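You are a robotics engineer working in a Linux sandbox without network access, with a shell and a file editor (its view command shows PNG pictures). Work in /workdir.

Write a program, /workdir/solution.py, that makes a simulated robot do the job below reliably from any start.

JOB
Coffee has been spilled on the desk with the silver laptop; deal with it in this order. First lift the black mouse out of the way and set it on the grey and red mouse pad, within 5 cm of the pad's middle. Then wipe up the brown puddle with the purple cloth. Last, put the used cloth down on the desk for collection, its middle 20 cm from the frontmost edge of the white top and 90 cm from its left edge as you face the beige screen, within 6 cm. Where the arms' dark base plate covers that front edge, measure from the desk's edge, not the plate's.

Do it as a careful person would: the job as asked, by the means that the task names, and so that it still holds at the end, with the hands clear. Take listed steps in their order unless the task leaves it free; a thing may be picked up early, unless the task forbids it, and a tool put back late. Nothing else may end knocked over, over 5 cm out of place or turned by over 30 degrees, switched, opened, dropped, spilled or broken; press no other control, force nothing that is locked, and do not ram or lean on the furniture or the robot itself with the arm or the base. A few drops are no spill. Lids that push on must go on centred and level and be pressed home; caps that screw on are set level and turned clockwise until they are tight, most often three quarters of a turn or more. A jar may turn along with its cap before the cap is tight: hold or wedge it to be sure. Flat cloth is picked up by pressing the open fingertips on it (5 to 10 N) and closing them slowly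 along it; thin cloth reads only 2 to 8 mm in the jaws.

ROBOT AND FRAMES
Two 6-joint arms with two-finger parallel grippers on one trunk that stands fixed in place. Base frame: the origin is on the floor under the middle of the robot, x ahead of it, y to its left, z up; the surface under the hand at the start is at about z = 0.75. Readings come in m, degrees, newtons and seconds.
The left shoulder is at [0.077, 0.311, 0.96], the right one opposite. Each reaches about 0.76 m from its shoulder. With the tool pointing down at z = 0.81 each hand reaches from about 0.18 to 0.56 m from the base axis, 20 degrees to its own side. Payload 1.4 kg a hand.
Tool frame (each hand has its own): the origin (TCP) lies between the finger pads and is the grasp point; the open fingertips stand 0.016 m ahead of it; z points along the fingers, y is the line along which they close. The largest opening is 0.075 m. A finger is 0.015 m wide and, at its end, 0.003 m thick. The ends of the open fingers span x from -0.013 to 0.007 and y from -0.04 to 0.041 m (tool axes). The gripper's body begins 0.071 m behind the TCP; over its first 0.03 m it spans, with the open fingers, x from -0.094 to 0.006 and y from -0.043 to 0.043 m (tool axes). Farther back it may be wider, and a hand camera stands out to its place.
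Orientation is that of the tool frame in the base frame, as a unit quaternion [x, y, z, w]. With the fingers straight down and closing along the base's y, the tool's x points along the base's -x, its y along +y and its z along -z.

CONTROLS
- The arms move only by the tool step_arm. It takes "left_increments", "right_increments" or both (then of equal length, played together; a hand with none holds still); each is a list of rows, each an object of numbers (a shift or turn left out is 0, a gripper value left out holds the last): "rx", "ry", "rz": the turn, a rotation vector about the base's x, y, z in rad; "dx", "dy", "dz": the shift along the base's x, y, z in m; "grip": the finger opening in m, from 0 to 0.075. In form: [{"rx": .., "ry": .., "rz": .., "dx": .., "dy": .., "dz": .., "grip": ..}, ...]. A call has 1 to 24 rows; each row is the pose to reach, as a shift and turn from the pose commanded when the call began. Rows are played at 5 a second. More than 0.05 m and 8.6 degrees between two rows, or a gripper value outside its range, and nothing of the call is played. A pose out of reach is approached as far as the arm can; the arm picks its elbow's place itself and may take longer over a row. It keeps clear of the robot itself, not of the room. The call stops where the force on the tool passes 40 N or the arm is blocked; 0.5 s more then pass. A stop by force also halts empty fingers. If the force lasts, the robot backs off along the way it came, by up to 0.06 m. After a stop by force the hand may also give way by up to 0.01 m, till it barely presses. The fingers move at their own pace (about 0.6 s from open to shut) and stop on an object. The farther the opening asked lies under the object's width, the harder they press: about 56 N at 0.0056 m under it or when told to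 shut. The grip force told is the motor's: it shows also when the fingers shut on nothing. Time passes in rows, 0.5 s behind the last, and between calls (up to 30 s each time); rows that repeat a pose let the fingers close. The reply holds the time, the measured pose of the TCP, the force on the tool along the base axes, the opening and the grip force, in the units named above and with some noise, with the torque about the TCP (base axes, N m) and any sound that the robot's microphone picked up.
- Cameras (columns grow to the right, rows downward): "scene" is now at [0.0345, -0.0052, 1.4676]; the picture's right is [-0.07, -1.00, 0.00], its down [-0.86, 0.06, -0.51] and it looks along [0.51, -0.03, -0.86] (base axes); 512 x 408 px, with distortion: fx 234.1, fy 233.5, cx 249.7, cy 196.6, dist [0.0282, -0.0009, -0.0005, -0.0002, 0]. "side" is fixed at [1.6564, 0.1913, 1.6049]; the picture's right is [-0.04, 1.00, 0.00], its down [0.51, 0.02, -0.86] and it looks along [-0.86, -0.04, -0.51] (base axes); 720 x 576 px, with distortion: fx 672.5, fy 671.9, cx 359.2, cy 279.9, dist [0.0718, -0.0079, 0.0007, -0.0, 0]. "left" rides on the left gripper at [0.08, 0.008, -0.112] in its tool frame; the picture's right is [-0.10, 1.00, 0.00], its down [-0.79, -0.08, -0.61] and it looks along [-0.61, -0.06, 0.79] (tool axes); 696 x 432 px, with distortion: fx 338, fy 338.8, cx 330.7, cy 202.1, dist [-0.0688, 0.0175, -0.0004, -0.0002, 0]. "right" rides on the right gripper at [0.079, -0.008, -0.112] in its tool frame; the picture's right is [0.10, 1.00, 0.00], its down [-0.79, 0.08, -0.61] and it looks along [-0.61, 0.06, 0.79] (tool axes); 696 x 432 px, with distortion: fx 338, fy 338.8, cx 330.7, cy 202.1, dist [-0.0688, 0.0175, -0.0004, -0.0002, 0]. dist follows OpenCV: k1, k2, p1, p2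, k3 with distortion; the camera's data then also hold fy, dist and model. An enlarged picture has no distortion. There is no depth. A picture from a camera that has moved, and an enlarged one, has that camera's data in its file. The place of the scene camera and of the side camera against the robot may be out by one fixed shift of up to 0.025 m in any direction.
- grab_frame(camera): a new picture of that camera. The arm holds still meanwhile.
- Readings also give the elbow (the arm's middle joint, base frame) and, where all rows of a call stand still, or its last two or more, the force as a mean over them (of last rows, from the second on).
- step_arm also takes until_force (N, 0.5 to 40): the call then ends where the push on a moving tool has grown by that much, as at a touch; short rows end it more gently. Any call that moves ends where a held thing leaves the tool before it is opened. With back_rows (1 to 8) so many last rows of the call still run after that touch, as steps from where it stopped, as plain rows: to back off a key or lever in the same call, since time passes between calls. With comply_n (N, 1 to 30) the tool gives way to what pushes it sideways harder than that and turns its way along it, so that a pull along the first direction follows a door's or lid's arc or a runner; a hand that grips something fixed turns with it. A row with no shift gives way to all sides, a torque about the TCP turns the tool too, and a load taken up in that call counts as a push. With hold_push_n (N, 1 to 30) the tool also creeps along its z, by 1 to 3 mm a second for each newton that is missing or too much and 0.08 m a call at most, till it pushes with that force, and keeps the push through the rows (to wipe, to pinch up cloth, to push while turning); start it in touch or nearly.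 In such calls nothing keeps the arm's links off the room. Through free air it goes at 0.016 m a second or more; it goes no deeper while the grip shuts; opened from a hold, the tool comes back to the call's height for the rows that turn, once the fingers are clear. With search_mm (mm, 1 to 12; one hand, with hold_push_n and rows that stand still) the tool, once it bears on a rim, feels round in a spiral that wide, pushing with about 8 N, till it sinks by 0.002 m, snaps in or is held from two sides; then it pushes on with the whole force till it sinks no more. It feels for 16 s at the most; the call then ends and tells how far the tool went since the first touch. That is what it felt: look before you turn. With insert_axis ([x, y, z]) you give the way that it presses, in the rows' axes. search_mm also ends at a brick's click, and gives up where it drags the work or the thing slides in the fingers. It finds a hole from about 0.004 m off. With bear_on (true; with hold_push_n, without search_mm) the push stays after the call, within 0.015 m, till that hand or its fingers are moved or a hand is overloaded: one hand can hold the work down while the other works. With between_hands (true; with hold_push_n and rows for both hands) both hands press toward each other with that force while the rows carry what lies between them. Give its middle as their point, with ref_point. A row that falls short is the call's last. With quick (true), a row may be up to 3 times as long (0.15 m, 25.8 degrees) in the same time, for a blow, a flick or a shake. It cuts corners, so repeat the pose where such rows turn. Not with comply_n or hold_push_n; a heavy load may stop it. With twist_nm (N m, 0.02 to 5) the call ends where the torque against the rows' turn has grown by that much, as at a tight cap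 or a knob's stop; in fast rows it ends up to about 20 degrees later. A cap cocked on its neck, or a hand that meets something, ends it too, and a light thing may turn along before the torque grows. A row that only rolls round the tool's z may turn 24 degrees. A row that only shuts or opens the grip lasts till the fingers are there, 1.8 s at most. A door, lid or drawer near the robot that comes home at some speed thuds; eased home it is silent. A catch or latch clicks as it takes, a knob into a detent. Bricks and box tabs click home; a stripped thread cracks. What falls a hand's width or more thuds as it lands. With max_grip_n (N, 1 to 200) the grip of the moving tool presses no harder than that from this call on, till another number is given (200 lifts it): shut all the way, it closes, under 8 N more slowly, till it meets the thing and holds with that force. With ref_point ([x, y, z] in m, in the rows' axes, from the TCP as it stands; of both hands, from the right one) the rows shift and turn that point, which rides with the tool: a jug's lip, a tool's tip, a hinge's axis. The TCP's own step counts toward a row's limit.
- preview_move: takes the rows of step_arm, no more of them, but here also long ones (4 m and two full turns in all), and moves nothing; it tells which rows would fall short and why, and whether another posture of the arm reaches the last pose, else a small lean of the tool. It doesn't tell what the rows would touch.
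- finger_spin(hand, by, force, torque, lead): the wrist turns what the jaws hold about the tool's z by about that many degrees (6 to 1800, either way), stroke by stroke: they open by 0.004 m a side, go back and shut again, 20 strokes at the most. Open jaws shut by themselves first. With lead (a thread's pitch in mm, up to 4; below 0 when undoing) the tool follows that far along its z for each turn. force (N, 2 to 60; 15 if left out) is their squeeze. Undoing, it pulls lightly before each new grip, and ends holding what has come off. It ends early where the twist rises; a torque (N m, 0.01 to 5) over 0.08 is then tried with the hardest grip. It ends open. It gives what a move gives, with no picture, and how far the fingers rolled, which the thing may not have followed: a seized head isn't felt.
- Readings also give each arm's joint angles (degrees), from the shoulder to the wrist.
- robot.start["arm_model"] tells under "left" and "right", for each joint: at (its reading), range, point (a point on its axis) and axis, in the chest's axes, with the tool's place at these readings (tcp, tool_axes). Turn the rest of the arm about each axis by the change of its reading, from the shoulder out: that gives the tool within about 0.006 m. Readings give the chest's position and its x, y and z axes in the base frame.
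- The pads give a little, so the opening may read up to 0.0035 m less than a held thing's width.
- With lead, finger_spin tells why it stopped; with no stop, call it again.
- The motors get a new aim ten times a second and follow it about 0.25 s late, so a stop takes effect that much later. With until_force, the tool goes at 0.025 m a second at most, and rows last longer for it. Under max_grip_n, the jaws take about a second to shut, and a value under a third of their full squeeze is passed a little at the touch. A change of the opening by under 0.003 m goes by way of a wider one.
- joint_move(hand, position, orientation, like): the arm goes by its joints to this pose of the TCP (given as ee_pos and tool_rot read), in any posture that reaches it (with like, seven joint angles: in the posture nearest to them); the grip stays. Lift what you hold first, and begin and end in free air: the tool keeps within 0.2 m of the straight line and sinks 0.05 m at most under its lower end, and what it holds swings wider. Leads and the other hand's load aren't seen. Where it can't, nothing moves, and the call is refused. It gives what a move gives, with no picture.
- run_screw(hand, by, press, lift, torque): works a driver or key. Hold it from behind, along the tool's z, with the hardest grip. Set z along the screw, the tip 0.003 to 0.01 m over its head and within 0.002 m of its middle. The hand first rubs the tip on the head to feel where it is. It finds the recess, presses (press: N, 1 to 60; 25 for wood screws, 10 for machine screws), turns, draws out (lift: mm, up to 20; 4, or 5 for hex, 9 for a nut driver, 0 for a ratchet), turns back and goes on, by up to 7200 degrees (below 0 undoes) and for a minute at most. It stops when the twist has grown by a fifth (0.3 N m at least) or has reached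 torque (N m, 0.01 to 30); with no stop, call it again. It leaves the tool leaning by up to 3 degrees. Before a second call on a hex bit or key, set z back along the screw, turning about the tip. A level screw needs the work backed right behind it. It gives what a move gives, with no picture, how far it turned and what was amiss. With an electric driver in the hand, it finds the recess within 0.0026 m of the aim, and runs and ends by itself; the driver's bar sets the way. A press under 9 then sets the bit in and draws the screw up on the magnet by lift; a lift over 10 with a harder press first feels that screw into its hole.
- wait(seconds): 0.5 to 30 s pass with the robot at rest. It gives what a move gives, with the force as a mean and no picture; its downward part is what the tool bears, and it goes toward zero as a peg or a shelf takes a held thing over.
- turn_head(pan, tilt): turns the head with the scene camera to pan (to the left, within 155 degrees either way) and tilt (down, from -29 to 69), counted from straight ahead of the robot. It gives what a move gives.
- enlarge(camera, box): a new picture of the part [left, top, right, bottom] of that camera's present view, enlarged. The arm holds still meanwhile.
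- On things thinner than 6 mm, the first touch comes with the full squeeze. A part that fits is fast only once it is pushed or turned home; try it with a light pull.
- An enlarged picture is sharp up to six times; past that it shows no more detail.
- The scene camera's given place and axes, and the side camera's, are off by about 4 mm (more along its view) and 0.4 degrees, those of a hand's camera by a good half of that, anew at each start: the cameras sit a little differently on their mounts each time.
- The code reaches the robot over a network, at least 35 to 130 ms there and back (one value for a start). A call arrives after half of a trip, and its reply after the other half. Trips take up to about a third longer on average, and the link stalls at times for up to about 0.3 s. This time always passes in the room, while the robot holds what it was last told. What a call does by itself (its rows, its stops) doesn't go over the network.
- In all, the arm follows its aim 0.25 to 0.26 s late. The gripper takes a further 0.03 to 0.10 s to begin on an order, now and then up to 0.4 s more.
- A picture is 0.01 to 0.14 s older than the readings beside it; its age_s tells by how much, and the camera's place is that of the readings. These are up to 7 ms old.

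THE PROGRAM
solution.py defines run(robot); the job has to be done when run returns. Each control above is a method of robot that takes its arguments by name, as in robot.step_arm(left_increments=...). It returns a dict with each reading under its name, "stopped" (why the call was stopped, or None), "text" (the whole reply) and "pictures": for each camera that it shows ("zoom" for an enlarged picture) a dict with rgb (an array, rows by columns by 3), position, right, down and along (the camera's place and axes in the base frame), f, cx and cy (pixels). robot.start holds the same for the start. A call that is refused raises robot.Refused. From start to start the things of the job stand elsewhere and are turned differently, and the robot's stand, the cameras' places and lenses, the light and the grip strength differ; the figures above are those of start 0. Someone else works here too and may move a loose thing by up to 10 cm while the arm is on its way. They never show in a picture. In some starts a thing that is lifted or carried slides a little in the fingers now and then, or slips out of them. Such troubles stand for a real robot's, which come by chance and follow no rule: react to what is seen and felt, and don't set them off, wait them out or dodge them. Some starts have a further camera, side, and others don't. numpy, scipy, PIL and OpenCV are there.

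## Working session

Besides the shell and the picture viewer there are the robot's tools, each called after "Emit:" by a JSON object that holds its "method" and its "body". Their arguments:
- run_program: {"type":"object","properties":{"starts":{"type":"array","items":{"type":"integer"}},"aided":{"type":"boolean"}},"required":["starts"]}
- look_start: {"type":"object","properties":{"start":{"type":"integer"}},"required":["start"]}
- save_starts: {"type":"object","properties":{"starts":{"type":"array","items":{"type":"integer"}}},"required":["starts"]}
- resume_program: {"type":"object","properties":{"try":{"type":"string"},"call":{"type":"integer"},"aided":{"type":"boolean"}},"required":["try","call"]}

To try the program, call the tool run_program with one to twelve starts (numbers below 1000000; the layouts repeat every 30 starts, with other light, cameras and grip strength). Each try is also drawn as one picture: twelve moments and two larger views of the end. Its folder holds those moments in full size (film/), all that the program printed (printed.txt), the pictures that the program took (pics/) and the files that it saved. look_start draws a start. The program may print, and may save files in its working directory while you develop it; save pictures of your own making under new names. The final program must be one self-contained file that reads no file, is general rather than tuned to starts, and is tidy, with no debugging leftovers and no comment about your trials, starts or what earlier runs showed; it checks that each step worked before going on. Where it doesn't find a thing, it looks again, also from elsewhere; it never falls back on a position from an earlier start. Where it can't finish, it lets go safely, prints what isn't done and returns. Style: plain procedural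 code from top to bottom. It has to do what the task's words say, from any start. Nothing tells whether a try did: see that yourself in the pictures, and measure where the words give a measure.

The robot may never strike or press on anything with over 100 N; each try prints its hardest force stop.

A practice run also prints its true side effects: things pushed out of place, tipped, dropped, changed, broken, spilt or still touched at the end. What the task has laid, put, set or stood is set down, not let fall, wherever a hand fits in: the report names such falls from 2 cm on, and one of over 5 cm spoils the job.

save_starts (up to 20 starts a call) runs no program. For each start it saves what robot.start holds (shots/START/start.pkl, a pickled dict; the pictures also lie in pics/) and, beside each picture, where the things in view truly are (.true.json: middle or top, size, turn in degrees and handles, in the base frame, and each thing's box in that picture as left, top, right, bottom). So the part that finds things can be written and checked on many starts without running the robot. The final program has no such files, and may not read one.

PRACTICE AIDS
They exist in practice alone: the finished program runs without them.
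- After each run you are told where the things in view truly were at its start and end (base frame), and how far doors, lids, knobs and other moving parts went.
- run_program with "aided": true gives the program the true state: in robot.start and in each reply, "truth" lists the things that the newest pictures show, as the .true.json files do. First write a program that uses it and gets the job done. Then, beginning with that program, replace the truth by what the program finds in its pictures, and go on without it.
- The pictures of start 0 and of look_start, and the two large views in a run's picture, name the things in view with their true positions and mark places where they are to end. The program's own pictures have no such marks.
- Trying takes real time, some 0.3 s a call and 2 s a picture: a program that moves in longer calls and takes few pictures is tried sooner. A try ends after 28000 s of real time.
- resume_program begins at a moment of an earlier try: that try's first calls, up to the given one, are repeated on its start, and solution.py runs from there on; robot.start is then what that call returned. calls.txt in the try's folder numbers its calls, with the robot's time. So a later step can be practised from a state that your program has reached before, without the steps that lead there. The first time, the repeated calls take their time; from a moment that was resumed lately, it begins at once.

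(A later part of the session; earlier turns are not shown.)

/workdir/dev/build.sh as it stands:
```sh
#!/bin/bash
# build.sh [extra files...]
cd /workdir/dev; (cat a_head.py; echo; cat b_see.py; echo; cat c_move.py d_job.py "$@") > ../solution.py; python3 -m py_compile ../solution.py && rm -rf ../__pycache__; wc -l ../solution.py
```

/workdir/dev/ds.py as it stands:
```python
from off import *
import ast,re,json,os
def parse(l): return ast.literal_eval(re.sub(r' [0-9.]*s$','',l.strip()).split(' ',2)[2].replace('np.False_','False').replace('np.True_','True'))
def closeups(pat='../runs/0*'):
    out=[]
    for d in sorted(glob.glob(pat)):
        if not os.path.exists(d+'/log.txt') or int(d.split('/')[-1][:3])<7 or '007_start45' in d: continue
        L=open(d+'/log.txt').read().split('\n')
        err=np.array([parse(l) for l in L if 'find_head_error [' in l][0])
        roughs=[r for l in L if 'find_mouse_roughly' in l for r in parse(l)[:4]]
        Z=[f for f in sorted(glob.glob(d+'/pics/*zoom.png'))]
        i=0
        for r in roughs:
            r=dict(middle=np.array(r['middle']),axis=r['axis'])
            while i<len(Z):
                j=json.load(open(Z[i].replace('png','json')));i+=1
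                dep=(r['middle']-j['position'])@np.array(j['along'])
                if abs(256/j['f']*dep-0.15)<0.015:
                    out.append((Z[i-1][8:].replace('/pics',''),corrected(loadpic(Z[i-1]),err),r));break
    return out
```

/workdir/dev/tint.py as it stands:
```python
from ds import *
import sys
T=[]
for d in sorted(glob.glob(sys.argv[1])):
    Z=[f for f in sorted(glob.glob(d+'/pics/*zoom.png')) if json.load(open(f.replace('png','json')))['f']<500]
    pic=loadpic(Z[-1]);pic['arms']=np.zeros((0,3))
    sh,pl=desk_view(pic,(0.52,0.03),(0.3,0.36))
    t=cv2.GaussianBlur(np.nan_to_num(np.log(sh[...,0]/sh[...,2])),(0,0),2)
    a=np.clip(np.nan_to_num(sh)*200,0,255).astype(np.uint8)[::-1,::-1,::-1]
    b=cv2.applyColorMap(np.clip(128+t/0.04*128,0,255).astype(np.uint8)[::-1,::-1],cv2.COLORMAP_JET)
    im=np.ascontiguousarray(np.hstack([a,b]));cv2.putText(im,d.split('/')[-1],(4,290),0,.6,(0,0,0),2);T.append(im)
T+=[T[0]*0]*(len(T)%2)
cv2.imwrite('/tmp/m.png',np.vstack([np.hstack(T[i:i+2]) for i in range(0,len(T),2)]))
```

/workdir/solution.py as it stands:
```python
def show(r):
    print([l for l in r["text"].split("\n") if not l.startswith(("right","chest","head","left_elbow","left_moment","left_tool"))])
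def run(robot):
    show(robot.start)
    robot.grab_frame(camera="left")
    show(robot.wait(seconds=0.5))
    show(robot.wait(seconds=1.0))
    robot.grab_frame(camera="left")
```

```bash
cd /workdir/dev; ./build.sh; python3 tint.py '../runs/016_*'; python3 - <<'E'
import cv2,numpy as np
cv2.imwrite('/tmp/m2.png',np.hstack([cv2.imread(f'../runs/016_start28/pics/{n}_zoom.png') for n in ('142','170')]))
E
for d in ../runs/01[145]_*; do awk -v d=$d '/^    [0-9]/{if ($1-t>5.9 && t>0 && ($3=="n=3"||$3=="n=8")) print d, $1-t, substr($0,1,260); t=$1}' $d/log.txt; done | head -20
```

```text
1023 ../solution.py
../runs/011_start33 9.1     68.5 r n=8 p=[ 0.612 -0.333  0.778]  tilt=28 F=[-1.8, -0.7, 3.4] gap=0.0135 gf=52.1  
../runs/011_start39 8.2     88.3 r n=8 p=[ 0.606 -0.279  0.783]  tilt=27 F=[-1.1, -0.5, 1.4] gap=0.0004 gf=0.3  
../runs/011_start39 9     99.8 r n=8 p=[ 0.615 -0.277  0.78 ]  tilt=30 F=[-3.3, 0.0, 4.7] gap=0.0135 gf=51.0  
../runs/011_start41 11     173.7 r n=3 p=[0.306 0.006 0.784]  tilt=19 F=[-2.1, -2.0, 1.3] gap=0.075 gf=0.1  
../runs/011_start43 7.8     67.3 r n=8 p=[ 0.63  -0.284  0.779]  tilt=32 F=[-2.5, -0.4, 8.0] gap=0.0136 gf=53.8  
../runs/011_start43 6.9     148.6 r n=3 p=[0.315 0.013 0.795]  tilt=21 F=[0.2, 0.4, 1.1] gap=0.0749 gf=0.0  
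../runs/011_start46 11     148.4 r n=3 p=[ 0.364 -0.049  0.786]  tilt=20 F=[-1.8, -0.7, 2.3] gap=0.0751 gf=0.1  
../runs/011_start65 13.3     97.0 r n=8 p=[ 0.614 -0.382  0.782]  tilt=30 F=[-1.3, -0.3, 2.7] gap=0.0124 gf=53.4  
../runs/011_start66 17.4     90.6 r n=8 p=[ 0.664 -0.282  0.785]  tilt=40 F=[-1.9, 0.0, 2.7] gap=0.0132 gf=59.8  
../runs/011_start75 8.1     95.7 r n=8 p=[ 0.672 -0.287  0.781]  tilt=41 F=[-7.3, -0.2, 4.0] gap=0.0113 gf=51.4  
../runs/011_start79 13.7     81.8 r n=8 p=[ 0.676 -0.333  0.788]  tilt=43 F=[6.7, -0.5, 3.7] gap=0.0117 gf=59.6  
../runs/011_start94 6.4     108.4 r n=3 p=[0.32  0.034 0.787]  tilt=19 F=[-0.1, -1.2, 1.8] gap=0.0748 gf=0.0  
../runs/014_start62 7.7     152.2 r n=8 p=[ 0.61  -0.332  0.781]  tilt=28 F=[5.7, -1.2, 2.6] gap=0.0114 gf=49.9  
../runs/014_start62 6.4     277.3 l n=3 p=[ 0.307 -0.05   0.787]  tilt=20 F=[-1.2, 1.7, 1.7] gap=0.0749 gf=0.0  
../runs/014_start63 8.9     118.5 r n=8 p=[ 0.281 -0.039  0.775]  tilt=25 F=[-2.3, -2.5, 13.4] gap=0.0148 gf=51.1  
../runs/014_start63 6.4     226.8 r n=3 p=[ 0.314 -0.046  0.783]  tilt=20 F=[-0.8, -0.3, 1.3] gap=0.0751 gf=0.0  
../runs/014_start72 8.2     112.7 r n=8 p=[ 0.614 -0.384  0.782]  tilt=30 F=[-2.5, 0.8, 1.8] gap=0.0124 gf=59.1  
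../runs/015_start137 13.4     172.4 r n=8 p=[ 0.624 -0.33   0.781]  tilt=31 F=[-2.3, 0.7, 5.7] gap=0.0131 gf=46.1  
../runs/015_start137 8.2     228.0 l n=8 p=[0.407 0.138 0.772]  tilt=24 F=[-3.3, 1.6, 14.5] gap=0.0189 gf=45.7  
../runs/015_start214 8     162.3 r n=8 p=[ 0.416 -0.324  0.778]  tilt=23 F=[-3.1, -0.2, 13.2] gap=0.0074 gf=34.0  
```

View /tmp/m.png

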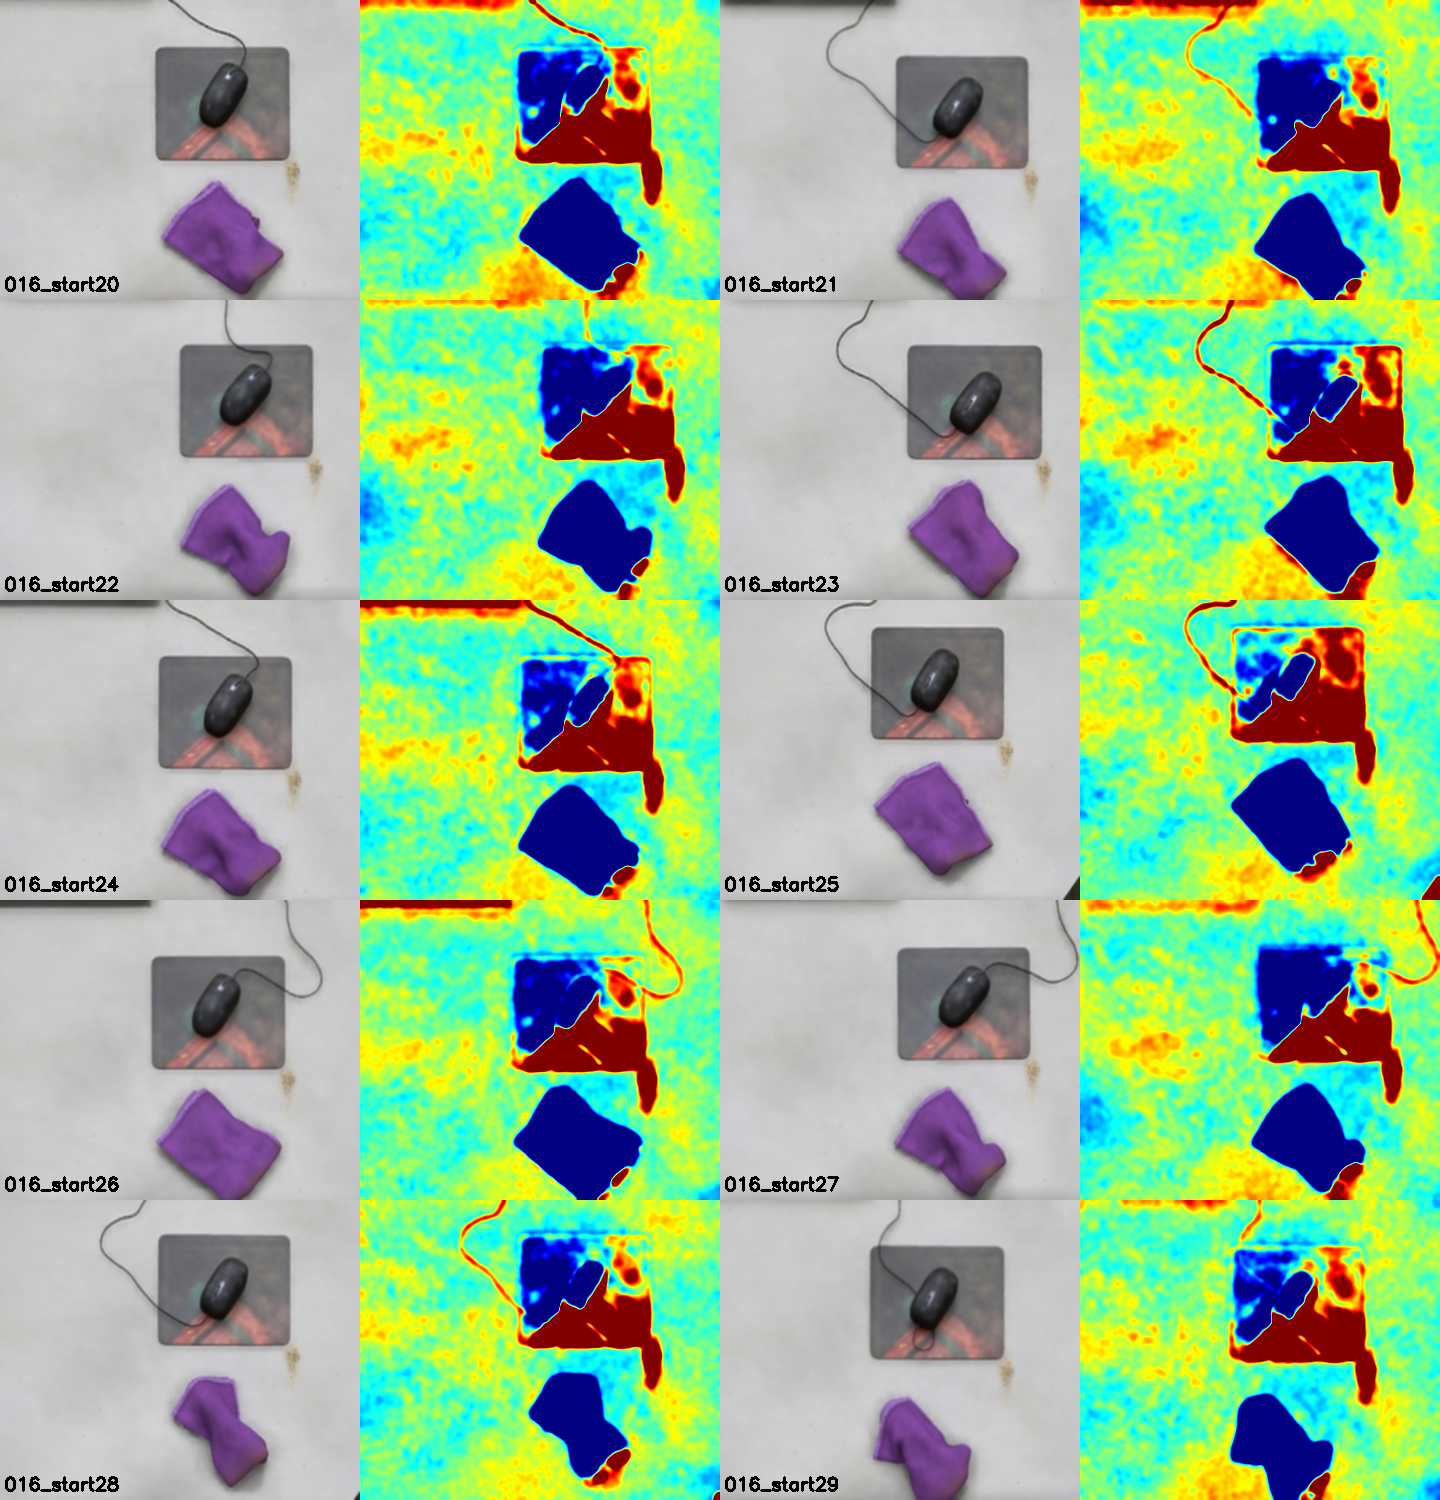

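View /tmp/m2.png

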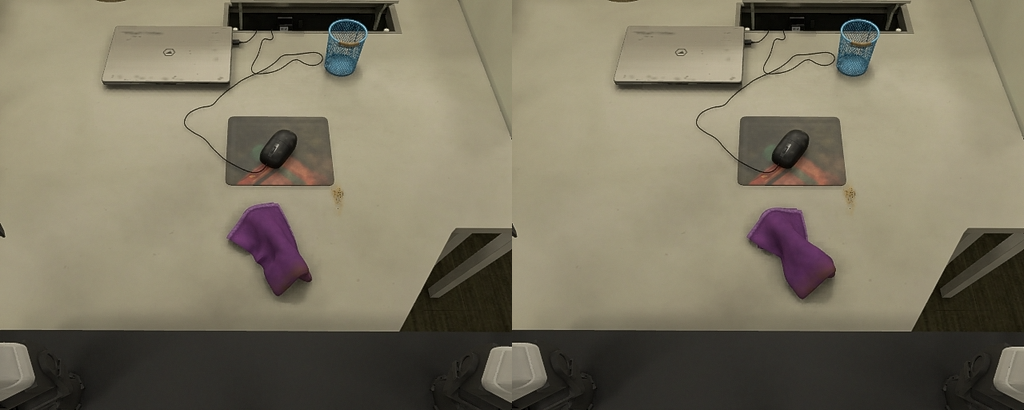

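```bash
cd /workdir/dev; ls; md5sum ../solution.py final_candidate1.py; cat c_move.py
```

```text
a_head.py
b_see.py
build.sh
c_move.py
cal.py
camerr.npy
d_job.py
dbg.py
ds.py
e1.py
e2.py
e3.py
ev.sh
faults.py
final_candidate1.py
force_nudge.py
kin.py
lib.py
manh.py
mont.py
motion.py
o1.py
o2.py
o3.py
off.py
only_mouse.py
plt.py
reach.py
shape.py
snap.py
sum.py
t1.py
t10.py
t11.py
t12.py
t13.py
t14.py
t15.py
t16.py
t17.py
t18.py
t19.py
t2.py
t20.py
t21.py
t22.py
t23.py
t24.py
t3.py
t4.py
t5.py
t6.py
t7.py
t8.py
t9.py
tint.py
tint2.py
trace.py
x_arc.py
d11d5ae9b4bf4df94b50dd1dc656320e  ../solution.py
d11d5ae9b4bf4df94b50dd1dc656320e  final_candidate1.py
# ---------------------------------------------------------------- moving the arms

def pose(hand):
    return np.array(now[hand + "_ee_pos"]), Rotation.from_quat(now[hand + "_tool_rot"]).as_matrix()


def gap(hand):
    return now[hand + "_finger_gap"]


def holding(hand):
    return 0.0012 < gap(hand) < 0.07 and now[hand + "_finger_force"] > 5


def tool(heading, pitch=0.0, slant=0.0):
    """Fingers down, then pitched forward toward heading and slanted to its side (degrees)."""
    angles = np.stack(np.broadcast_arrays(heading, slant, -np.asarray(pitch)), -1)
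    return Rotation.from_euler("ZXY", angles, degrees=True).as_matrix() @ np.diag([-1.0, 1.0, -1.0])


def outward(hand, place):
    return flat(bearing(place - ARM_BASE[hand]))


def leaning(hand, place, aside=0):
    """The tool pointing away from the arm's base, pitched enough to reach the desk at place."""
    pitch = np.interp(apart(place, ARM_BASE[hand]), [0.52, 0.58, 0.65], [20, 33, 45])
    return tool(bearing(place - ARM_BASE[hand]) + aside, pitch)


def strain(hand, place, rot):
    """How far a pose lies beyond the arm's reach (below 0: within it), and the wrist's roll there."""
    wrist = place + rot @ WRIST - ARM_BASE[hand]
    out = flat(bearing(wrist))
    pitch = np.arctan2((rot[..., 2] * out).sum(-1), -rot[..., 2, 2])
    ahead = (wrist * out).sum(-1) - 0.02 - 0.074 * np.sin(pitch)
    above = wrist[..., 2] + 0.074 * np.cos(pitch) - SHOULDER_Z
    inward = -np.cos(pitch)[..., None] * out - np.sin(pitch)[..., None] * UP
    roll = np.arctan2((rot[..., 1] * inward).sum(-1), (rot[..., 0] * inward).sum(-1))
    return ahead - np.sqrt(STRETCH**2 - above**2), np.degrees(roll)


def reachable(hand, place, rot):
    """The place, drawn in toward the arm's base as far as is needed to reach it."""
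    return place - max(strain(hand, place, rot)[0] - 0.003, 0) * outward(hand, place + rot @ WRIST)


def trued(hand, place, rot):
    """The pose to command for the hand to be truly at this one, by its last measured error."""
    shift, tilt = hand_error.get(hand, np.zeros((2, 3)))
    return place - shift, Rotation.from_rotvec(-tilt).as_matrix() @ rot


def off_side(hand, place, rot):
    """How far beside a pose, along the line of its jaws, the hand would stay for lack of reach."""
    place, rot = trued(hand, place, rot)
    return strain(hand, place, rot)[0] * np.abs((outward(hand, place + rot @ WRIST) * rot[..., 1]).sum(-1))


def better_hand(thing, goal, limit):
    """The hand that reaches the thing and gets it nearest to the goal."""
    def cost(hand):
        to_thing, to_goal = apart(thing, ARM_BASE[hand]), apart(goal, ARM_BASE[hand])
        out_of_reach = max(to_thing - limit, LEAST_REACH - to_thing, 0)
        return 0.01 * to_thing + 4 * out_of_reach + max(to_goal - limit - 0.03, 0)

    return min(ARM_BASE, key=cost)


def lean_and_heading(rot):
    """An orientation as its lean from straight down (a rotation vector) and its heading."""
    axis = np.cross(-UP, rot[:, 2])
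    lean = axis / max(np.linalg.norm(axis), 1e-9) * np.arccos(np.clip(-rot[2, 2], -1, 1))
    upright = Rotation.from_rotvec(-lean).as_matrix() @ rot
    return np.r_[lean, bearing(-upright[:, 0])]


def row(shift, turn=(0, 0, 0)):
    return dict(zip(("dx", "dy", "dz", "rx", "ry", "rz"), map(float, np.r_[shift, turn])))


def play(robot, hand, rows, **options):
    """Play rows with one hand. False if the call was stopped."""
    now.update(robot.step_arm(**{hand + "_increments": rows}, **options))
    return not now["stopped"]


def set_grip(robot, hand, openings, force=200):
    play(robot, hand, [{"grip": float(opening)} for opening in openings], max_grip_n=force)


def move(robot, hand, place, rot, step=0.03, leg=24):
    """Go straight to a pose, aiming anew from the measured pose after each leg of rows."""
    for _ in range(12):
        start, start_rot = pose(hand)
        a, b = lean_and_heading(start_rot), lean_and_heading(rot)
        turn = np.degrees(np.linalg.norm((b - a)[:3])) + abs(b[3] - a[3])
        count = int(max(np.linalg.norm(place - start), turn / 200) / step) + 1
        rows = []
        for part in np.arange(1, min(count, leg) + 1) / count:
            between = a + part * (b - a)
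            next_rot = Rotation.from_rotvec(between[:3]).as_matrix() @ tool(between[3])
            point = reachable(hand, start + part * (place - start), next_rot)
            rows.append(row(point - start, Rotation.from_matrix(next_rot @ start_rot.T).as_rotvec()))
        if not play(robot, hand, rows):
            return False
        if count <= leg:
            return True
    return False


def settle(robot, hand, place, rot, within=0.006, tries=4, step=0.03, leg=24):
    """Move, and correct what the soft joints leave over. False if the hand doesn't get near."""
    for _ in range(tries):
        if not move(robot, hand, place, rot, step, leg):
            return False
        miss = pose(hand)[0] - reachable(hand, place, rot)
        if abs(miss @ rot[:, 1]) < within and np.linalg.norm(miss) < within + 0.002:
            break
    return np.linalg.norm(miss) < within + 0.012


def touch_down(robot, hand, place, rot, most):
    """Sink at place in small steps until the hand, or what it holds, rests."""
    for _ in range(int(most / 0.006)):
        height = pose(hand)[0][2]
        if not move(robot, hand, np.r_[place[:2], height - 0.006], rot) or pose(hand)[0][2] > height - 0.002:
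            break


def press(robot, hand, force):
    """Bear down with about this force, by the spring of the joints. Gives the shift commanded."""
    place, rot = pose(hand)
    depth = force / 170 * (apart(place, ARM_BASE[hand]) / 0.6)**2
    shift = -depth * (UP + 0.45 * rot[:, 2] * [1, 1, 0])
    play(robot, hand, [row(shift * part) for part in (0.25, 0.5, 0.75, 1)])
    return shift


def ease_off(robot, hand, shift):
    return play(robot, hand, [row((0.02 * UP - shift) * part) for part in (0.25, 0.5, 0.75, 1)])


def park(robot, hand, swing=28):
    """Lift the empty hand clear and take it, open, to its own side of the desk."""
    heading = swing if hand == "left" else -swing
    home = ARM_BASE[hand] + 0.22 * flat(heading) + 1.0 * UP
    place, rot = pose(hand)
    if place[2] < DESK_Z + 0.12:
        settle(robot, hand, at_height(place, 0.14), rot, within=0.03, step=0.02)
    if np.linalg.norm(place - home) > 0.03:
        settle(robot, hand, home, tool(heading), within=0.02, step=0.033)
    if gap(hand) < OPEN - 0.002:
        set_grip(robot, hand, [OPEN])


def let_go(robot, hand):
    """Set down whatever the hand still holds, right where it is, and park."""
    if holding(hand):
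        place, rot = pose(hand)
        move(robot, hand, at_height(place, min(0.05, place[2] - DESK_Z - 0.025)), rot, step=0.012)
        touch_down(robot, hand, place, rot, 0.06)
        set_grip(robot, hand, [OPEN])
    park(robot, hand)


# ---------------------------------------------------------------- looking

def arm_points():
    """Points along both arms, from base to fingers."""
    points = []
    for hand, base in ARM_BASE.items():
        tcp, rot = pose(hand)
        elbow, wrist = np.array(now[hand + "_elbow"]), tcp + rot @ WRIST
        chain = [base + PLATE_Z * UP, base + SHOULDER_Z * UP, elbow, 0.7 * elbow + 0.3 * wrist + 0.08 * UP,
                 wrist - 0.074 * rot[:, 2], wrist, tcp - 0.03 * rot[:, 2], tcp + rot @ HAND_CAMERA]
        points += [np.linspace(a, b, 2 + int(np.linalg.norm(b - a) / 0.05)) for a, b in zip(chain, chain[1:])]
    return np.concatenate(points)


def aim_head(robot, pan=0, tilt=66):
    """Turn the head, unless it looks that way already, and keep its whole view."""
    if now.get("aim") != (pan, tilt):
        now.update(robot.turn_head(pan=pan, tilt=tilt))
        now.update(aim=(pan, tilt), view=robot.grab_frame(camera="scene")["pictures"]["scene"])


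def look(robot, middle=None, half=0.62):
    """A head picture: the whole view, or an enlarged one of the desk around middle."""
    if middle is None:
        pic = robot.grab_frame(camera="scene")["pictures"]["scene"]
    else:
        view = corrected(now["view"], head_error)
        size = np.array(view["rgb"].shape[1::-1])
        span = half * view["f"] / ((middle - view["position"]) @ view["along"])
        span = np.minimum([span, 0.8 * span], size / 2)
        centre = np.clip(project(view, middle), span, size - span)
        box = np.r_[centre - span, centre + span].astype(int).tolist()
        pic = robot.enlarge(camera="scene", box=box)["pictures"]["zoom"]
    return dict(corrected(pic, head_error), arms=arm_points())


def search(robot, find):
    """What find makes of the desk with the arms aside; failing that, from other views."""
    for pan, tilt, swing in ((0, 66, 28), (25, 58, 50), (-25, 58, 50)):
        for hand in ARM_BASE:
            park(robot, hand, swing)
        aim_head(robot, pan, tilt)
        found = find(look(robot, at_height(0.55 * flat(pan), 0)))
        if found is not None:
            break
    else:
        park(robot, "left", -25)
        found = find(dict(robot.grab_frame(camera="left")["pictures"]["left"], arms=np.zeros((0, 3))))
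        park(robot, "left")
    aim_head(robot)
    return found


def calibrate_head(robot):
    for tilt in (66, 69, 62):
        aim_head(robot, 0, tilt)
        error = find_head_error(now["view"])
        if error is not None:
            head_error[:] = error
            break


def survey_desk(robot):
    """Find the desk's edges. Where the left arm hides their corner, it leans toward the pad."""
    desk = find_desk(look(robot))
    pad = search(robot, find_pad) if desk is None else None
    if pad is not None:
        out = outward("left", pad["middle"])
        move(robot, "left", at_height(ARM_BASE["left"] + 0.5 * out, 0.17), tool(bearing(out), 20))
        for pan in (55, 35, 75):
            aim_head(robot, pan, 55)
            desk = find_desk(look(robot))
            if desk is not None:
                break
    return desk


def see_mouse_and_pad(robot, pic):
    pad = find_pad(pic)
    mice = [find_mouse(look(robot, rough["middle"], 0.15), rough) for rough in find_mouse_roughly(pic)[:4]]
    mice = [mouse for mouse in mice if mouse is not None]
    return (max(mice, key=lambda mouse: mouse["score"]), pad) if mice and pad is not None else None
```

```bash
cd /workdir/dev; cat a_head.py; cat d_job.py
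```

```text
"""Set the mouse on its pad, wipe up the coffee, and lay the cloth down for collection."""

import cv2
import numpy as np
from scipy import ndimage
from scipy.optimize import least_squares
from scipy.spatial.transform import Rotation

DESK_Z = 0.75
UP = np.array([0.0, 0.0, 1.0])

# Where the used cloth goes, measured from the desk's edges.
FROM_FRONT = 0.20
FROM_LEFT = 0.90

# The robot. Points of the hand are in the tool frame.
OPEN = 0.075
ARM_BASE = {"left": np.array([0.06, 0.3, 0.0]), "right": np.array([0.06, -0.3, 0.0])}
SHOULDER_Z = 0.96
STRETCH = 0.503
WRIST = np.array([-0.044, 0.0, -0.166])
HAND_CAMERA = np.array([0.089, 0.0, -0.124])
JAW_OUTLINE = np.array([[0, 0.024, -0.052], [0, 0.037, 0.026], [0, 0.044, 0.026],
                        [0, 0.068, -0.053], [0, 0.045, -0.11]])
PLATE_BACK, PLATE_FRONT, PLATE_SIDE, PLATE_Z = -0.0755, 0.1539, 0.4136, 0.8866

# The things. The mouse is given as sections from tail to nose:
# place along it, half width, height of the side wall, height of the dome.
PAD_HALF = np.array([0.131, 0.111])
MOUSE_SECTIONS = 0.001 * np.array([
    [-58.5, 8.7, 8, 11.2], [-55, 17.5, 9, 19.8], [-47, 24.4, 13, 26.8], [-35, 29.4, 15, 32.3],
    [-18, 31.4, 16, 36.0], [0, 31.5, 16, 35.9], [20, 31.5, 15.5, 34.1], [38, 30.4, 15.5, 31.0],
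    [50, 25.7, 14, 26.3], [56, 16.6, 12, 20.4], [58.5, 6.3, 10, 15.1]])

# How far from its base an arm can handle each thing, and how high it lifts it.
MOUSE_REACH, MOUSE_LIFT = 0.685, 0.036
CLOTH_REACH, CLOTH_LIFT = 0.635, 0.16
LEAST_REACH = 0.30

now = {}                  # the robot's newest readings
head_error = np.zeros(6)  # shift (base frame) and turn (own frame) of the head camera
hand_error = {}           # shift and turn (base frame) of each hand against its readings


# ---------------------------------------------------------------- geometry

def flat(angle):
    """Level unit vector at this bearing, in degrees."""
    a = np.radians(angle)
    return np.stack([np.cos(a), np.sin(a), 0 * a], -1)


def bearing(v):
    return np.degrees(np.arctan2(v[..., 1], v[..., 0]))


def wrap(angle, period=360):
    return (angle + period / 2) % period - period / 2


def apart(a, b):
    """Distance in the plane of the desk."""
    return np.linalg.norm((a - b)[..., :2], axis=-1)


def at_height(point, height):
    return np.array([point[0], point[1], DESK_Z + height])


def bounded(residuals):
    """Residuals that level off, so that outliers do not pull a fit."""
    return residuals / np.sqrt(1 + residuals**2)


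def project(pic, points):
    """Pixels of points in the base frame."""
    d = points - pic["position"]
    depth = np.maximum(d @ pic["along"], 1e-3)
    x, y = d @ pic["right"] / depth, d @ pic["down"] / depth
    r2 = np.minimum(x * x + y * y, 6)
    k1, k2, p1, p2, k3 = pic.get("dist", np.zeros(5))
    gain = 1 + r2 * (k1 + r2 * (k2 + r2 * k3))
    u = x * gain + 2 * p1 * x * y + p2 * (r2 + 2 * x * x)
    v = y * gain + 2 * p2 * x * y + p1 * (r2 + 2 * y * y)
    return np.stack([pic["f"] * u + pic["cx"], pic.get("fy", pic["f"]) * v + pic["cy"]], -1)


def rays_through(pic, pixels):
    lens = np.array([[pic["f"], 0, pic["cx"]], [0, pic.get("fy", pic["f"]), pic["cy"]], [0, 0, 1]])
    dist = np.array(pic.get("dist", np.zeros(5)), float)
    xy = cv2.undistortPoints(np.array(pixels, float).reshape(-1, 1, 2), lens, dist)[:, 0]
    return xy[:, :1] * pic["right"] + xy[:, 1:] * pic["down"] + pic["along"]


def on_plane(pic, pixels, z):
    """Where the rays through these pixels meet the level plane at z."""
    rays = rays_through(pic, pixels)
    return pic["position"] + rays * ((z - pic["position"][2]) / rays[:, 2:])


def corrected(pic, error):
    """The picture with its camera shifted and turned by this error."""
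    axes = np.stack([pic["right"], pic["down"], pic["along"]], 1)
    right, down, along = (axes @ Rotation.from_rotvec(error[3:]).as_matrix()).T
    return dict(pic, position=pic["position"] + error[:3], right=right, down=down, along=along)


def in_picture(pic, pixels, margin=1):
    size = np.array(pic["rgb"].shape[1::-1])
    return ((pixels >= margin) & (pixels < size - 1 - margin)).all(-1)


def top_view(pic, middle, half, cell, z=DESK_Z):
    """The picture laid on a level plane: colours, the cells' places, and which cells it shows."""
    x, y = np.meshgrid(np.arange(-half[0], half[0], cell) + middle[0],
                       np.arange(-half[1], half[1], cell) + middle[1], indexing="ij")
    places = np.stack([x, y, np.full_like(x, z)], -1)
    pixels = project(pic, places).clip(-9, 9999).astype(np.float32)
    colours = cv2.remap(pic["rgb"].astype(np.float32), pixels, None, cv2.INTER_LINEAR)
    return cv2.GaussianBlur(colours, (0, 0), 0.8) + 0.5, places, in_picture(pic, pixels)


def disc(radius):
    return cv2.getStructuringElement(cv2.MORPH_ELLIPSE, (2 * radius + 1, 2 * radius + 1))


def grown(mask, radius):
    return cv2.dilate(mask.astype(np.uint8), disc(radius)) > 0


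def shrunk(mask, radius):
    return ~grown(~mask, radius)


def opened(mask, radius):
    return grown(shrunk(mask, radius), radius)


def rim(mask):
    return mask & ~shrunk(mask, 1)


def blobs(mask, least, most=np.inf):
    """The connected parts with so many cells, largest first."""
    labels, _ = ndimage.label(mask)
    sizes = np.bincount(labels.ravel())
    return [labels == i for i in np.argsort(-sizes) if i and least <= sizes[i] <= most]


def long_axis(points):
    return bearing(np.linalg.eigh(np.cov(points[:, :2].T))[1][:, 1])


# ---------------------------------------------------------------- the mouse

def plan_grasp(hand, mouse, goal, standing):
    """The most level grasp across the mouse's flanks that the arm reaches here and at the goal."""
    flip, pitch, slant, along = (grid.ravel() for grid in np.meshgrid(
        [0, 180], np.arange(10, 46, 5.0), np.arange(-8, 9, 2.0), [-0.026, -0.018, -0.009, 0.0]))
    heading = wrap(mouse["axis"] + flip)
    height = 0.018 + 0.036 * np.abs(np.sin(np.radians(slant)))
    rot = tool(heading, pitch, slant)
    place = mouse["middle"] + along[:, None] * flat(heading) + height[:, None] * UP
    beyond, roll = strain(hand, place, rot)
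    usable = (beyond < 0) & (off_side(hand, place, rot) < 0.002) & (np.abs(roll) < 105)
    usable &= (place + rot @ HAND_CAMERA)[:, 0] > PLATE_FRONT + 0.05
    for point in standing:
        usable &= apart(place - 0.28 * rot[..., 2], point) > 0.1
    if not usable.any():
        return None

    out = outward(hand, goal)
    short = strain(hand, goal + along[:, None] * out + 0.02 * UP, tool(bearing(out), pitch))[0].clip(0)
    cost = np.abs(slant) + 0.1 * pitch + 150 * np.abs(along + 0.005) + 800 * short + 200 * (beyond + 0.012).clip(0)
    best = np.where(usable, cost, np.inf).argmin()
    return dict(place=place[best], rot=rot[best], pitch=pitch[best], along=along[best])


def line_up(robot, hand, mouse, place, rot, desk):
    """Close in on a pose at the mouse, and measure the hand's error twice with its camera.

    False if the mouse has moved or the two looks disagree.
    """
    aside = 0.058 * -rot[2, 2] - 0.02
    views, hand_error[hand] = [], np.zeros((2, 3))
    for offset, step, leeway in (([aside, 0, -0.11], 0.03, 0.035), ([aside / 2, 0, -0.055], 0.01, 0.012)):
        if not settle(robot, hand, *trued(hand, place + rot @ offset, rot), 0.004, step=step):
            return False
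        pic = robot.grab_frame(camera=hand)["pictures"][hand]
        views.append(find_room_edges(pic, *pose(hand)))
        guess, tilt = hand_error[hand][0], find_hand_tilt(views, desk)
        shift = find_hand_shift(pic, pose(hand)[0], tilt, mouse, guess)
        if shift is None or np.linalg.norm(shift - guess) > leeway:
            return False
        hand_error[hand] = shift, tilt
    return True


def turn_mouse(robot, hand, mouse, desk):
    """Nudge one end of the mouse so that it points more toward the arm. False if that can't be done.

    The near end is pushed sideways or, where the mouse lies crosswise, the far end outward.
    The shut fingers point in at the flank, so that only their tips touch it, below the buttons.
    """
    out = bearing(mouse["middle"] - ARM_BASE[hand])
    askew = wrap(mouse["axis"] - out, 180)
    side = np.sign(askew)
    lever, toward, push, aside = (0.035, -10, -25, -10) if abs(askew) > 66 else (-0.033, 90, 120, 20)
    inward = flat(out + side * toward)
    touch = at_height(mouse["middle"] + lever * flat(out + askew) - 0.036 * inward, 0.021)
    if abs(askew) < 12 or strain(hand, touch, leaning(hand, touch))[0] > 0.012:
        return False
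    over = at_height(mouse["middle"] - 0.03 * flat(out), 0.035)
    if not line_up(robot, hand, mouse, over, leaning(hand, over - 0.04 * flat(out)), desk):
        return True
    touch, rot = trued(hand, touch, leaning(hand, touch, side * aside))
    start, end = touch - 0.03 * inward, touch + 0.038 * flat(out + side * push)
    set_grip(robot, hand, [0])
    if settle(robot, hand, start + 0.06 * UP, rot) and settle(robot, hand, start, rot, 0.003, step=0.015):
        settle(robot, hand, touch, rot, 0.003, step=0.008)
        settle(robot, hand, end, rot, step=0.006)
        settle(robot, hand, end - 0.02 * inward, rot, step=0.01)
    return True


def pick_mouse(robot, hand, mouse, grasp, desk):
    """Slide the open fingers down the mouse's flanks, rest their tips on the desk and grip."""
    place, rot = grasp["place"], grasp["rot"]
    if not line_up(robot, hand, mouse, place, rot, desk) or off_side(hand, place, rot) > 0.005:
        return False
    place, rot = trued(hand, place, rot)
    for back in (0.04, 0.02, 0.006):
        if not settle(robot, hand, place - back * grasp["rot"][:, 2], rot, 0.0015, 8, step=0.008):
            return False
    touch_down(robot, hand, place, rot, 0.025)
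    set_grip(robot, hand, [0, 0], force=30)
    return holding(hand) and gap(hand) > 0.052


def carry_mouse(robot, hand, grasp, goal):
    """Carry the mouse low to the goal, and lower it until it rests there."""
    start, rot = pose(hand)
    if settle(robot, hand, start + MOUSE_LIFT * UP, rot, 0.004, step=0.012):
        out = outward(hand, goal)
        place, rot = at_height(goal + grasp["along"] * out, start[2] - DESK_Z), tool(bearing(out), grasp["pitch"])
        if settle(robot, hand, place + MOUSE_LIFT * UP, rot, step=0.02, leg=5) and holding(hand):
            settle(robot, hand, place + 0.012 * UP, rot, 0.003, 3, step=0.008)


def set_mouse_on_pad(robot, desk):
    for tries_left in range(10, -1, -1):
        found = search(robot, lambda pic: see_mouse_and_pad(robot, pic))
        if found is None:
            return False
        mouse, pad = found
        miss = apart(mouse["middle"], pad["middle"])
        if miss < 0.036 or not tries_left:
            return miss < 0.045
        hand = better_hand(mouse["middle"], pad["middle"], MOUSE_REACH)
        grasp = plan_grasp(hand, mouse, pad["middle"], desk["standing"])
        if grasp is None:
            if not turn_mouse(robot, hand, mouse, desk):
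                return miss < 0.045
            continue
        if pick_mouse(robot, hand, mouse, grasp, desk):
            carry_mouse(robot, hand, grasp, pad["middle"])
        if holding(hand):
            touch_down(robot, hand, *pose(hand), 0.06)
            set_grip(robot, hand, [OPEN, OPEN])


# ---------------------------------------------------------------- the cloth

def pick_cloth(robot, hand, cloth):
    """Press the open fingertips on the cloth's middle, close them slowly and lift."""
    out = outward(hand, cloth["middle"])
    beyond = apart(cloth["middle"], ARM_BASE[hand]) - CLOTH_REACH
    place = cloth["middle"] - max(beyond, 0.015) * out
    rot = leaning(hand, place)
    if not (move(robot, hand, at_height(place - 0.02 * out, 0.12), rot)
            and settle(robot, hand, at_height(place, 0.06), rot, step=0.02)
            and cloth_still_there(look(robot, place, 0.4), cloth)):
        return False
    touch_down(robot, hand, place, rot, 0.05)
    pressed = press(robot, hand, 5.5)
    set_grip(robot, hand, np.linspace(0.07, 0, 8))
    if gap(hand) < 0.008:
        set_grip(robot, hand, [OPEN])
        pressed += press(robot, hand, 3)
        set_grip(robot, hand, np.linspace(0.07, 0, 8))
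    ease_off(robot, hand, pressed)
    settle(robot, hand, at_height(place - 0.03 * out, CLOTH_LIFT), rot, 0.012, step=0.02)
    return holding(hand)


def carry_cloth(robot, hand, place):
    settle(robot, hand, at_height(place, CLOTH_LIFT), leaning(hand, place), 0.02, step=0.025)
    return holding(hand)


def lay_cloth(robot, hand, place):
    """Lower the cloth until it lies on the desk, then open slowly."""
    rot = leaning(hand, place)
    if holding(hand) and carry_cloth(robot, hand, place):
        settle(robot, hand, at_height(place, 0.055), rot, 0.008, 2, step=0.015)
        touch_down(robot, hand, place, rot, 0.025)
        set_grip(robot, hand, [0.03, 0.05, OPEN])


def rub(robot, hand, wet, pad):
    """Press the cloth on the wet places and rub in circles, a little away from the pad."""
    middle = wet.mean(0)
    out = outward(hand, middle)
    middle += 0.015 * flat(bearing(middle - pad["middle"])) - 0.015 * out
    middle -= max(apart(middle, ARM_BASE[hand]) - CLOTH_REACH, 0) * out
    rot = leaning(hand, middle + 0.02 * out)
    if not carry_cloth(robot, hand, middle):
        return False
    settle(robot, hand, at_height(middle, 0.055), rot, 0.01, 2, step=0.02)
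    touch_down(robot, hand, middle, rot, 0.04)
    pressed = press(robot, hand, 6)
    circles = [min(0.05, 0.017 * k, 0.017 * (24 - k)) * flat(36 * k) for k in range(1, 25)]
    play(robot, hand, [row(shift) for shift in circles])
    ease_off(robot, hand, pressed)
    return holding(hand) and carry_cloth(robot, hand, middle)


def rub_until_clean(robot, hand, puddle, pad):
    """Rub until no coffee shows, and once more to dry the desk."""
    wet, middle = puddle, puddle.mean(0)
    aside = ARM_BASE[hand] + max(apart(middle, ARM_BASE[hand]) - 0.24, 0.2) * outward(hand, middle)
    if not carry_cloth(robot, hand, aside):
        return False
    for _ in range(5):
        if not (rub(robot, hand, wet if len(wet) else puddle, pad) and carry_cloth(robot, hand, aside)):
            return False
        smears = find_smears(look(robot, middle, 0.2), puddle)
        if smears is not None and len(smears) + len(wet) == 0:
            return True
        wet = puddle if smears is None else smears
    return False


def wipe_up_coffee(robot, puddle, spot):
    """Wipe with a hand that reaches the puddle, and lay the cloth at spot. True if the desk is clean."""
    for _ in range(6):
        pad, cloth = search(robot, find_pad), search(robot, find_cloth)
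        if pad is None or cloth is None:
            return False
        hand = better_hand(cloth["middle"], puddle.mean(0), CLOTH_REACH)
        if apart(puddle.mean(0), ARM_BASE[hand]) > CLOTH_REACH + 0.03:
            between = search(robot, lambda pic: find_handover_spot(pic, spot))
            if between is None:
                return False
            if pick_cloth(robot, hand, cloth):
                lay_cloth(robot, hand, between)
        elif pick_cloth(robot, hand, cloth):
            clean = rub_until_clean(robot, hand, puddle, pad)
            lay_cloth(robot, hand, spot)
            if clean:
                return True
    return False


def put_cloth_down(robot, spot):
    """See where the cloth lies, and take it up again until that is the collection spot."""
    for tries_left in range(5, -1, -1):
        cloth = search(robot, find_cloth)
        if cloth is None:
            return False
        miss = apart(cloth["middle"], spot)
        if miss < 0.03 or not tries_left:
            return miss < 0.05
        hand = better_hand(cloth["middle"], spot, CLOTH_REACH)
        if pick_cloth(robot, hand, cloth):
            lay_cloth(robot, hand, spot)


# ---------------------------------------------------------------- the job

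def do_job(robot):
    """The three steps in their order. Gives what is not done, or None."""
    for hand in ARM_BASE:
        park(robot, hand)
    calibrate_head(robot)
    desk = survey_desk(robot)
    if desk is None:
        return "all three steps, as the desk's edges were not found"
    spot = desk["spot"]

    if not set_mouse_on_pad(robot, desk):
        return "the mouse is not on the middle of its pad, so the coffee is not wiped up nor the cloth put down"

    puddle = search(robot, find_puddle)
    if puddle is None:
        return "the puddle was not found, so the coffee is not wiped up nor the cloth put down"
    if not wipe_up_coffee(robot, puddle, spot):
        return "the coffee is not all wiped up, and the cloth may not be at the collection spot"

    if not put_cloth_down(robot, spot):
        return "the cloth is not at the collection spot"
    if not set_mouse_on_pad(robot, desk):
        return "the mouse is no longer on the middle of its pad"
    return None


def run(robot):
    now.clear()
    now.update(robot.start)
    head_error[:] = 0
    hand_error.clear()
    try:
        undone = do_job(robot)
    except robot.Refused as refusal:
        undone = f"the job was broken off, as the robot refused a move: {refusal}"
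    for hand in ARM_BASE:
        let_go(robot, hand)
    print(f"Not done: {undone}." if undone else "Done: mouse on the pad, coffee wiped up, cloth put down.")
```

```bash
cd /workdir; ls runs | tail -30; ls runs/016_start22; sed -n 1,140p runs/016_start22/calls.txt | cut -c1-200
```

```text
014_start214
014_start62
014_start63
014_start71
014_start72
014_start76
015_start137
015_start214
015_start62
015_start71
015_start92
015_start99
016_start20
016_start21
016_start22
016_start23
016_start24
016_start25
016_start26
016_start27
016_start28
016_start29
017_start22
017_start25
017_start52
017_start55
018_start25
019_start25
020_start22
021_start28
calls.txt
film
film.png
pics
printed.txt
solution.py
1 1.6 s step_arm
2 3.6 s step_arm
3 4.9 s turn_head
4 5.0 s grab_frame
5 5.1 s grab_frame
6 5.4 s enlarge
7 9.3 s step_arm
8 11.0 s turn_head
9 11.1 s grab_frame
10 11.2 s grab_frame
11 14.9 s step_arm
12 16.6 s turn_head
13 16.7 s grab_frame
14 16.8 s enlarge
15 17.2 s enlarge
16 21.7 s step_arm
17 21.8 s grab_frame
18 23.9 s step_arm
19 23.9 s grab_frame
20 25.2 s step_arm
21 26.4 s step_arm
22 27.4 s step_arm
23 28.2 s step_arm
24 29.0 s step_arm
25 30.8 s step_arm
26 32.2 s step_arm
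27 33.4 s step_arm
28 35.0 s step_arm
29 37.2 s step_arm
30 38.6 s step_arm
31 42.6 s step_arm
32 43.8 s step_arm
33 43.8 s enlarge
34 44.2 s enlarge
35 48.9 s step_arm
36 49.7 s step_arm
37 49.8 s grab_frame
38 51.9 s step_arm
39 52.0 s grab_frame
40 53.5 s step_arm
41 54.3 s step_arm
42 55.5 s step_arm
43 56.5 s step_arm
44 57.3 s step_arm
45 58.1 s step_arm
46 59.6 s step_arm
47 61.0 s step_arm
48 63.2 s step_arm
49 64.8 s step_arm
50 68.6 s step_arm
51 69.8 s step_arm
52 69.8 s enlarge
53 70.2 s enlarge
54 74.9 s step_arm
55 75.7 s step_arm
56 75.8 s grab_frame
57 77.9 s step_arm
58 78.0 s grab_frame
59 79.5 s step_arm
60 80.3 s step_arm
61 81.1 s step_arm
62 82.3 s step_arm
63 83.2 s step_arm
64 84.2 s step_arm
65 85.0 s step_arm
66 86.0 s step_arm
67 86.8 s step_arm
68 87.8 s step_arm
69 89.0 s step_arm
70 89.8 s step_arm
71 90.6 s step_arm
72 92.2 s step_arm
73 93.6 s step_arm
74 94.8 s step_arm
75 96.0 s step_arm
76 97.4 s step_arm
77 101.2 s step_arm
78 102.4 s step_arm
79 102.5 s enlarge
80 103.0 s enlarge
81 107.9 s step_arm
82 108.7 s step_arm
83 108.8 s grab_frame
84 110.6 s step_arm
85 110.7 s grab_frame
86 112.0 s step_arm
87 113.2 s step_arm
88 114.0 s step_arm
89 114.8 s step_arm
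90 115.6 s step_arm
91 116.6 s step_arm
92 117.6 s step_arm
93 118.4 s step_arm
94 119.2 s step_arm
95 120.9 s step_arm
96 122.3 s step_arm
97 123.5 s step_arm
98 124.3 s step_arm
99 125.9 s step_arm
100 127.5 s step_arm
101 129.1 s step_arm
102 130.7 s step_arm
103 132.3 s step_arm
104 133.8 s step_arm
105 134.9 s step_arm
106 136.1 s step_arm
107 136.9 s step_arm
108 137.7 s step_arm
109 138.7 s step_arm
110 139.9 s step_arm
111 141.7 s step_arm
112 146.1 s step_arm
113 146.2 s enlarge
114 146.7 s enlarge
115 147.5 s enlarge
116 148.3 s enlarge
117 148.5 s enlarge
118 148.8 s enlarge
119 151.9 s step_arm
120 153.3 s step_arm
121 153.3 s enlarge
122 154.5 s step_arm
123 155.3 s step_arm
124 156.1 s step_arm
125 157.5 s step_arm
126 160.8 s step_arm
127 162.2 s step_arm
128 164.0 s step_arm
129 168.2 s step_arm
130 170.6 s step_arm
131 172.6 s step_arm
132 173.4 s step_arm
133 174.2 s step_arm
134 175.0 s step_arm
135 175.8 s step_arm
136 176.6 s step_arm
137 178.0 s step_arm
138 183.4 s step_arm
139 184.8 s step_arm
140 186.3 s step_arm
```

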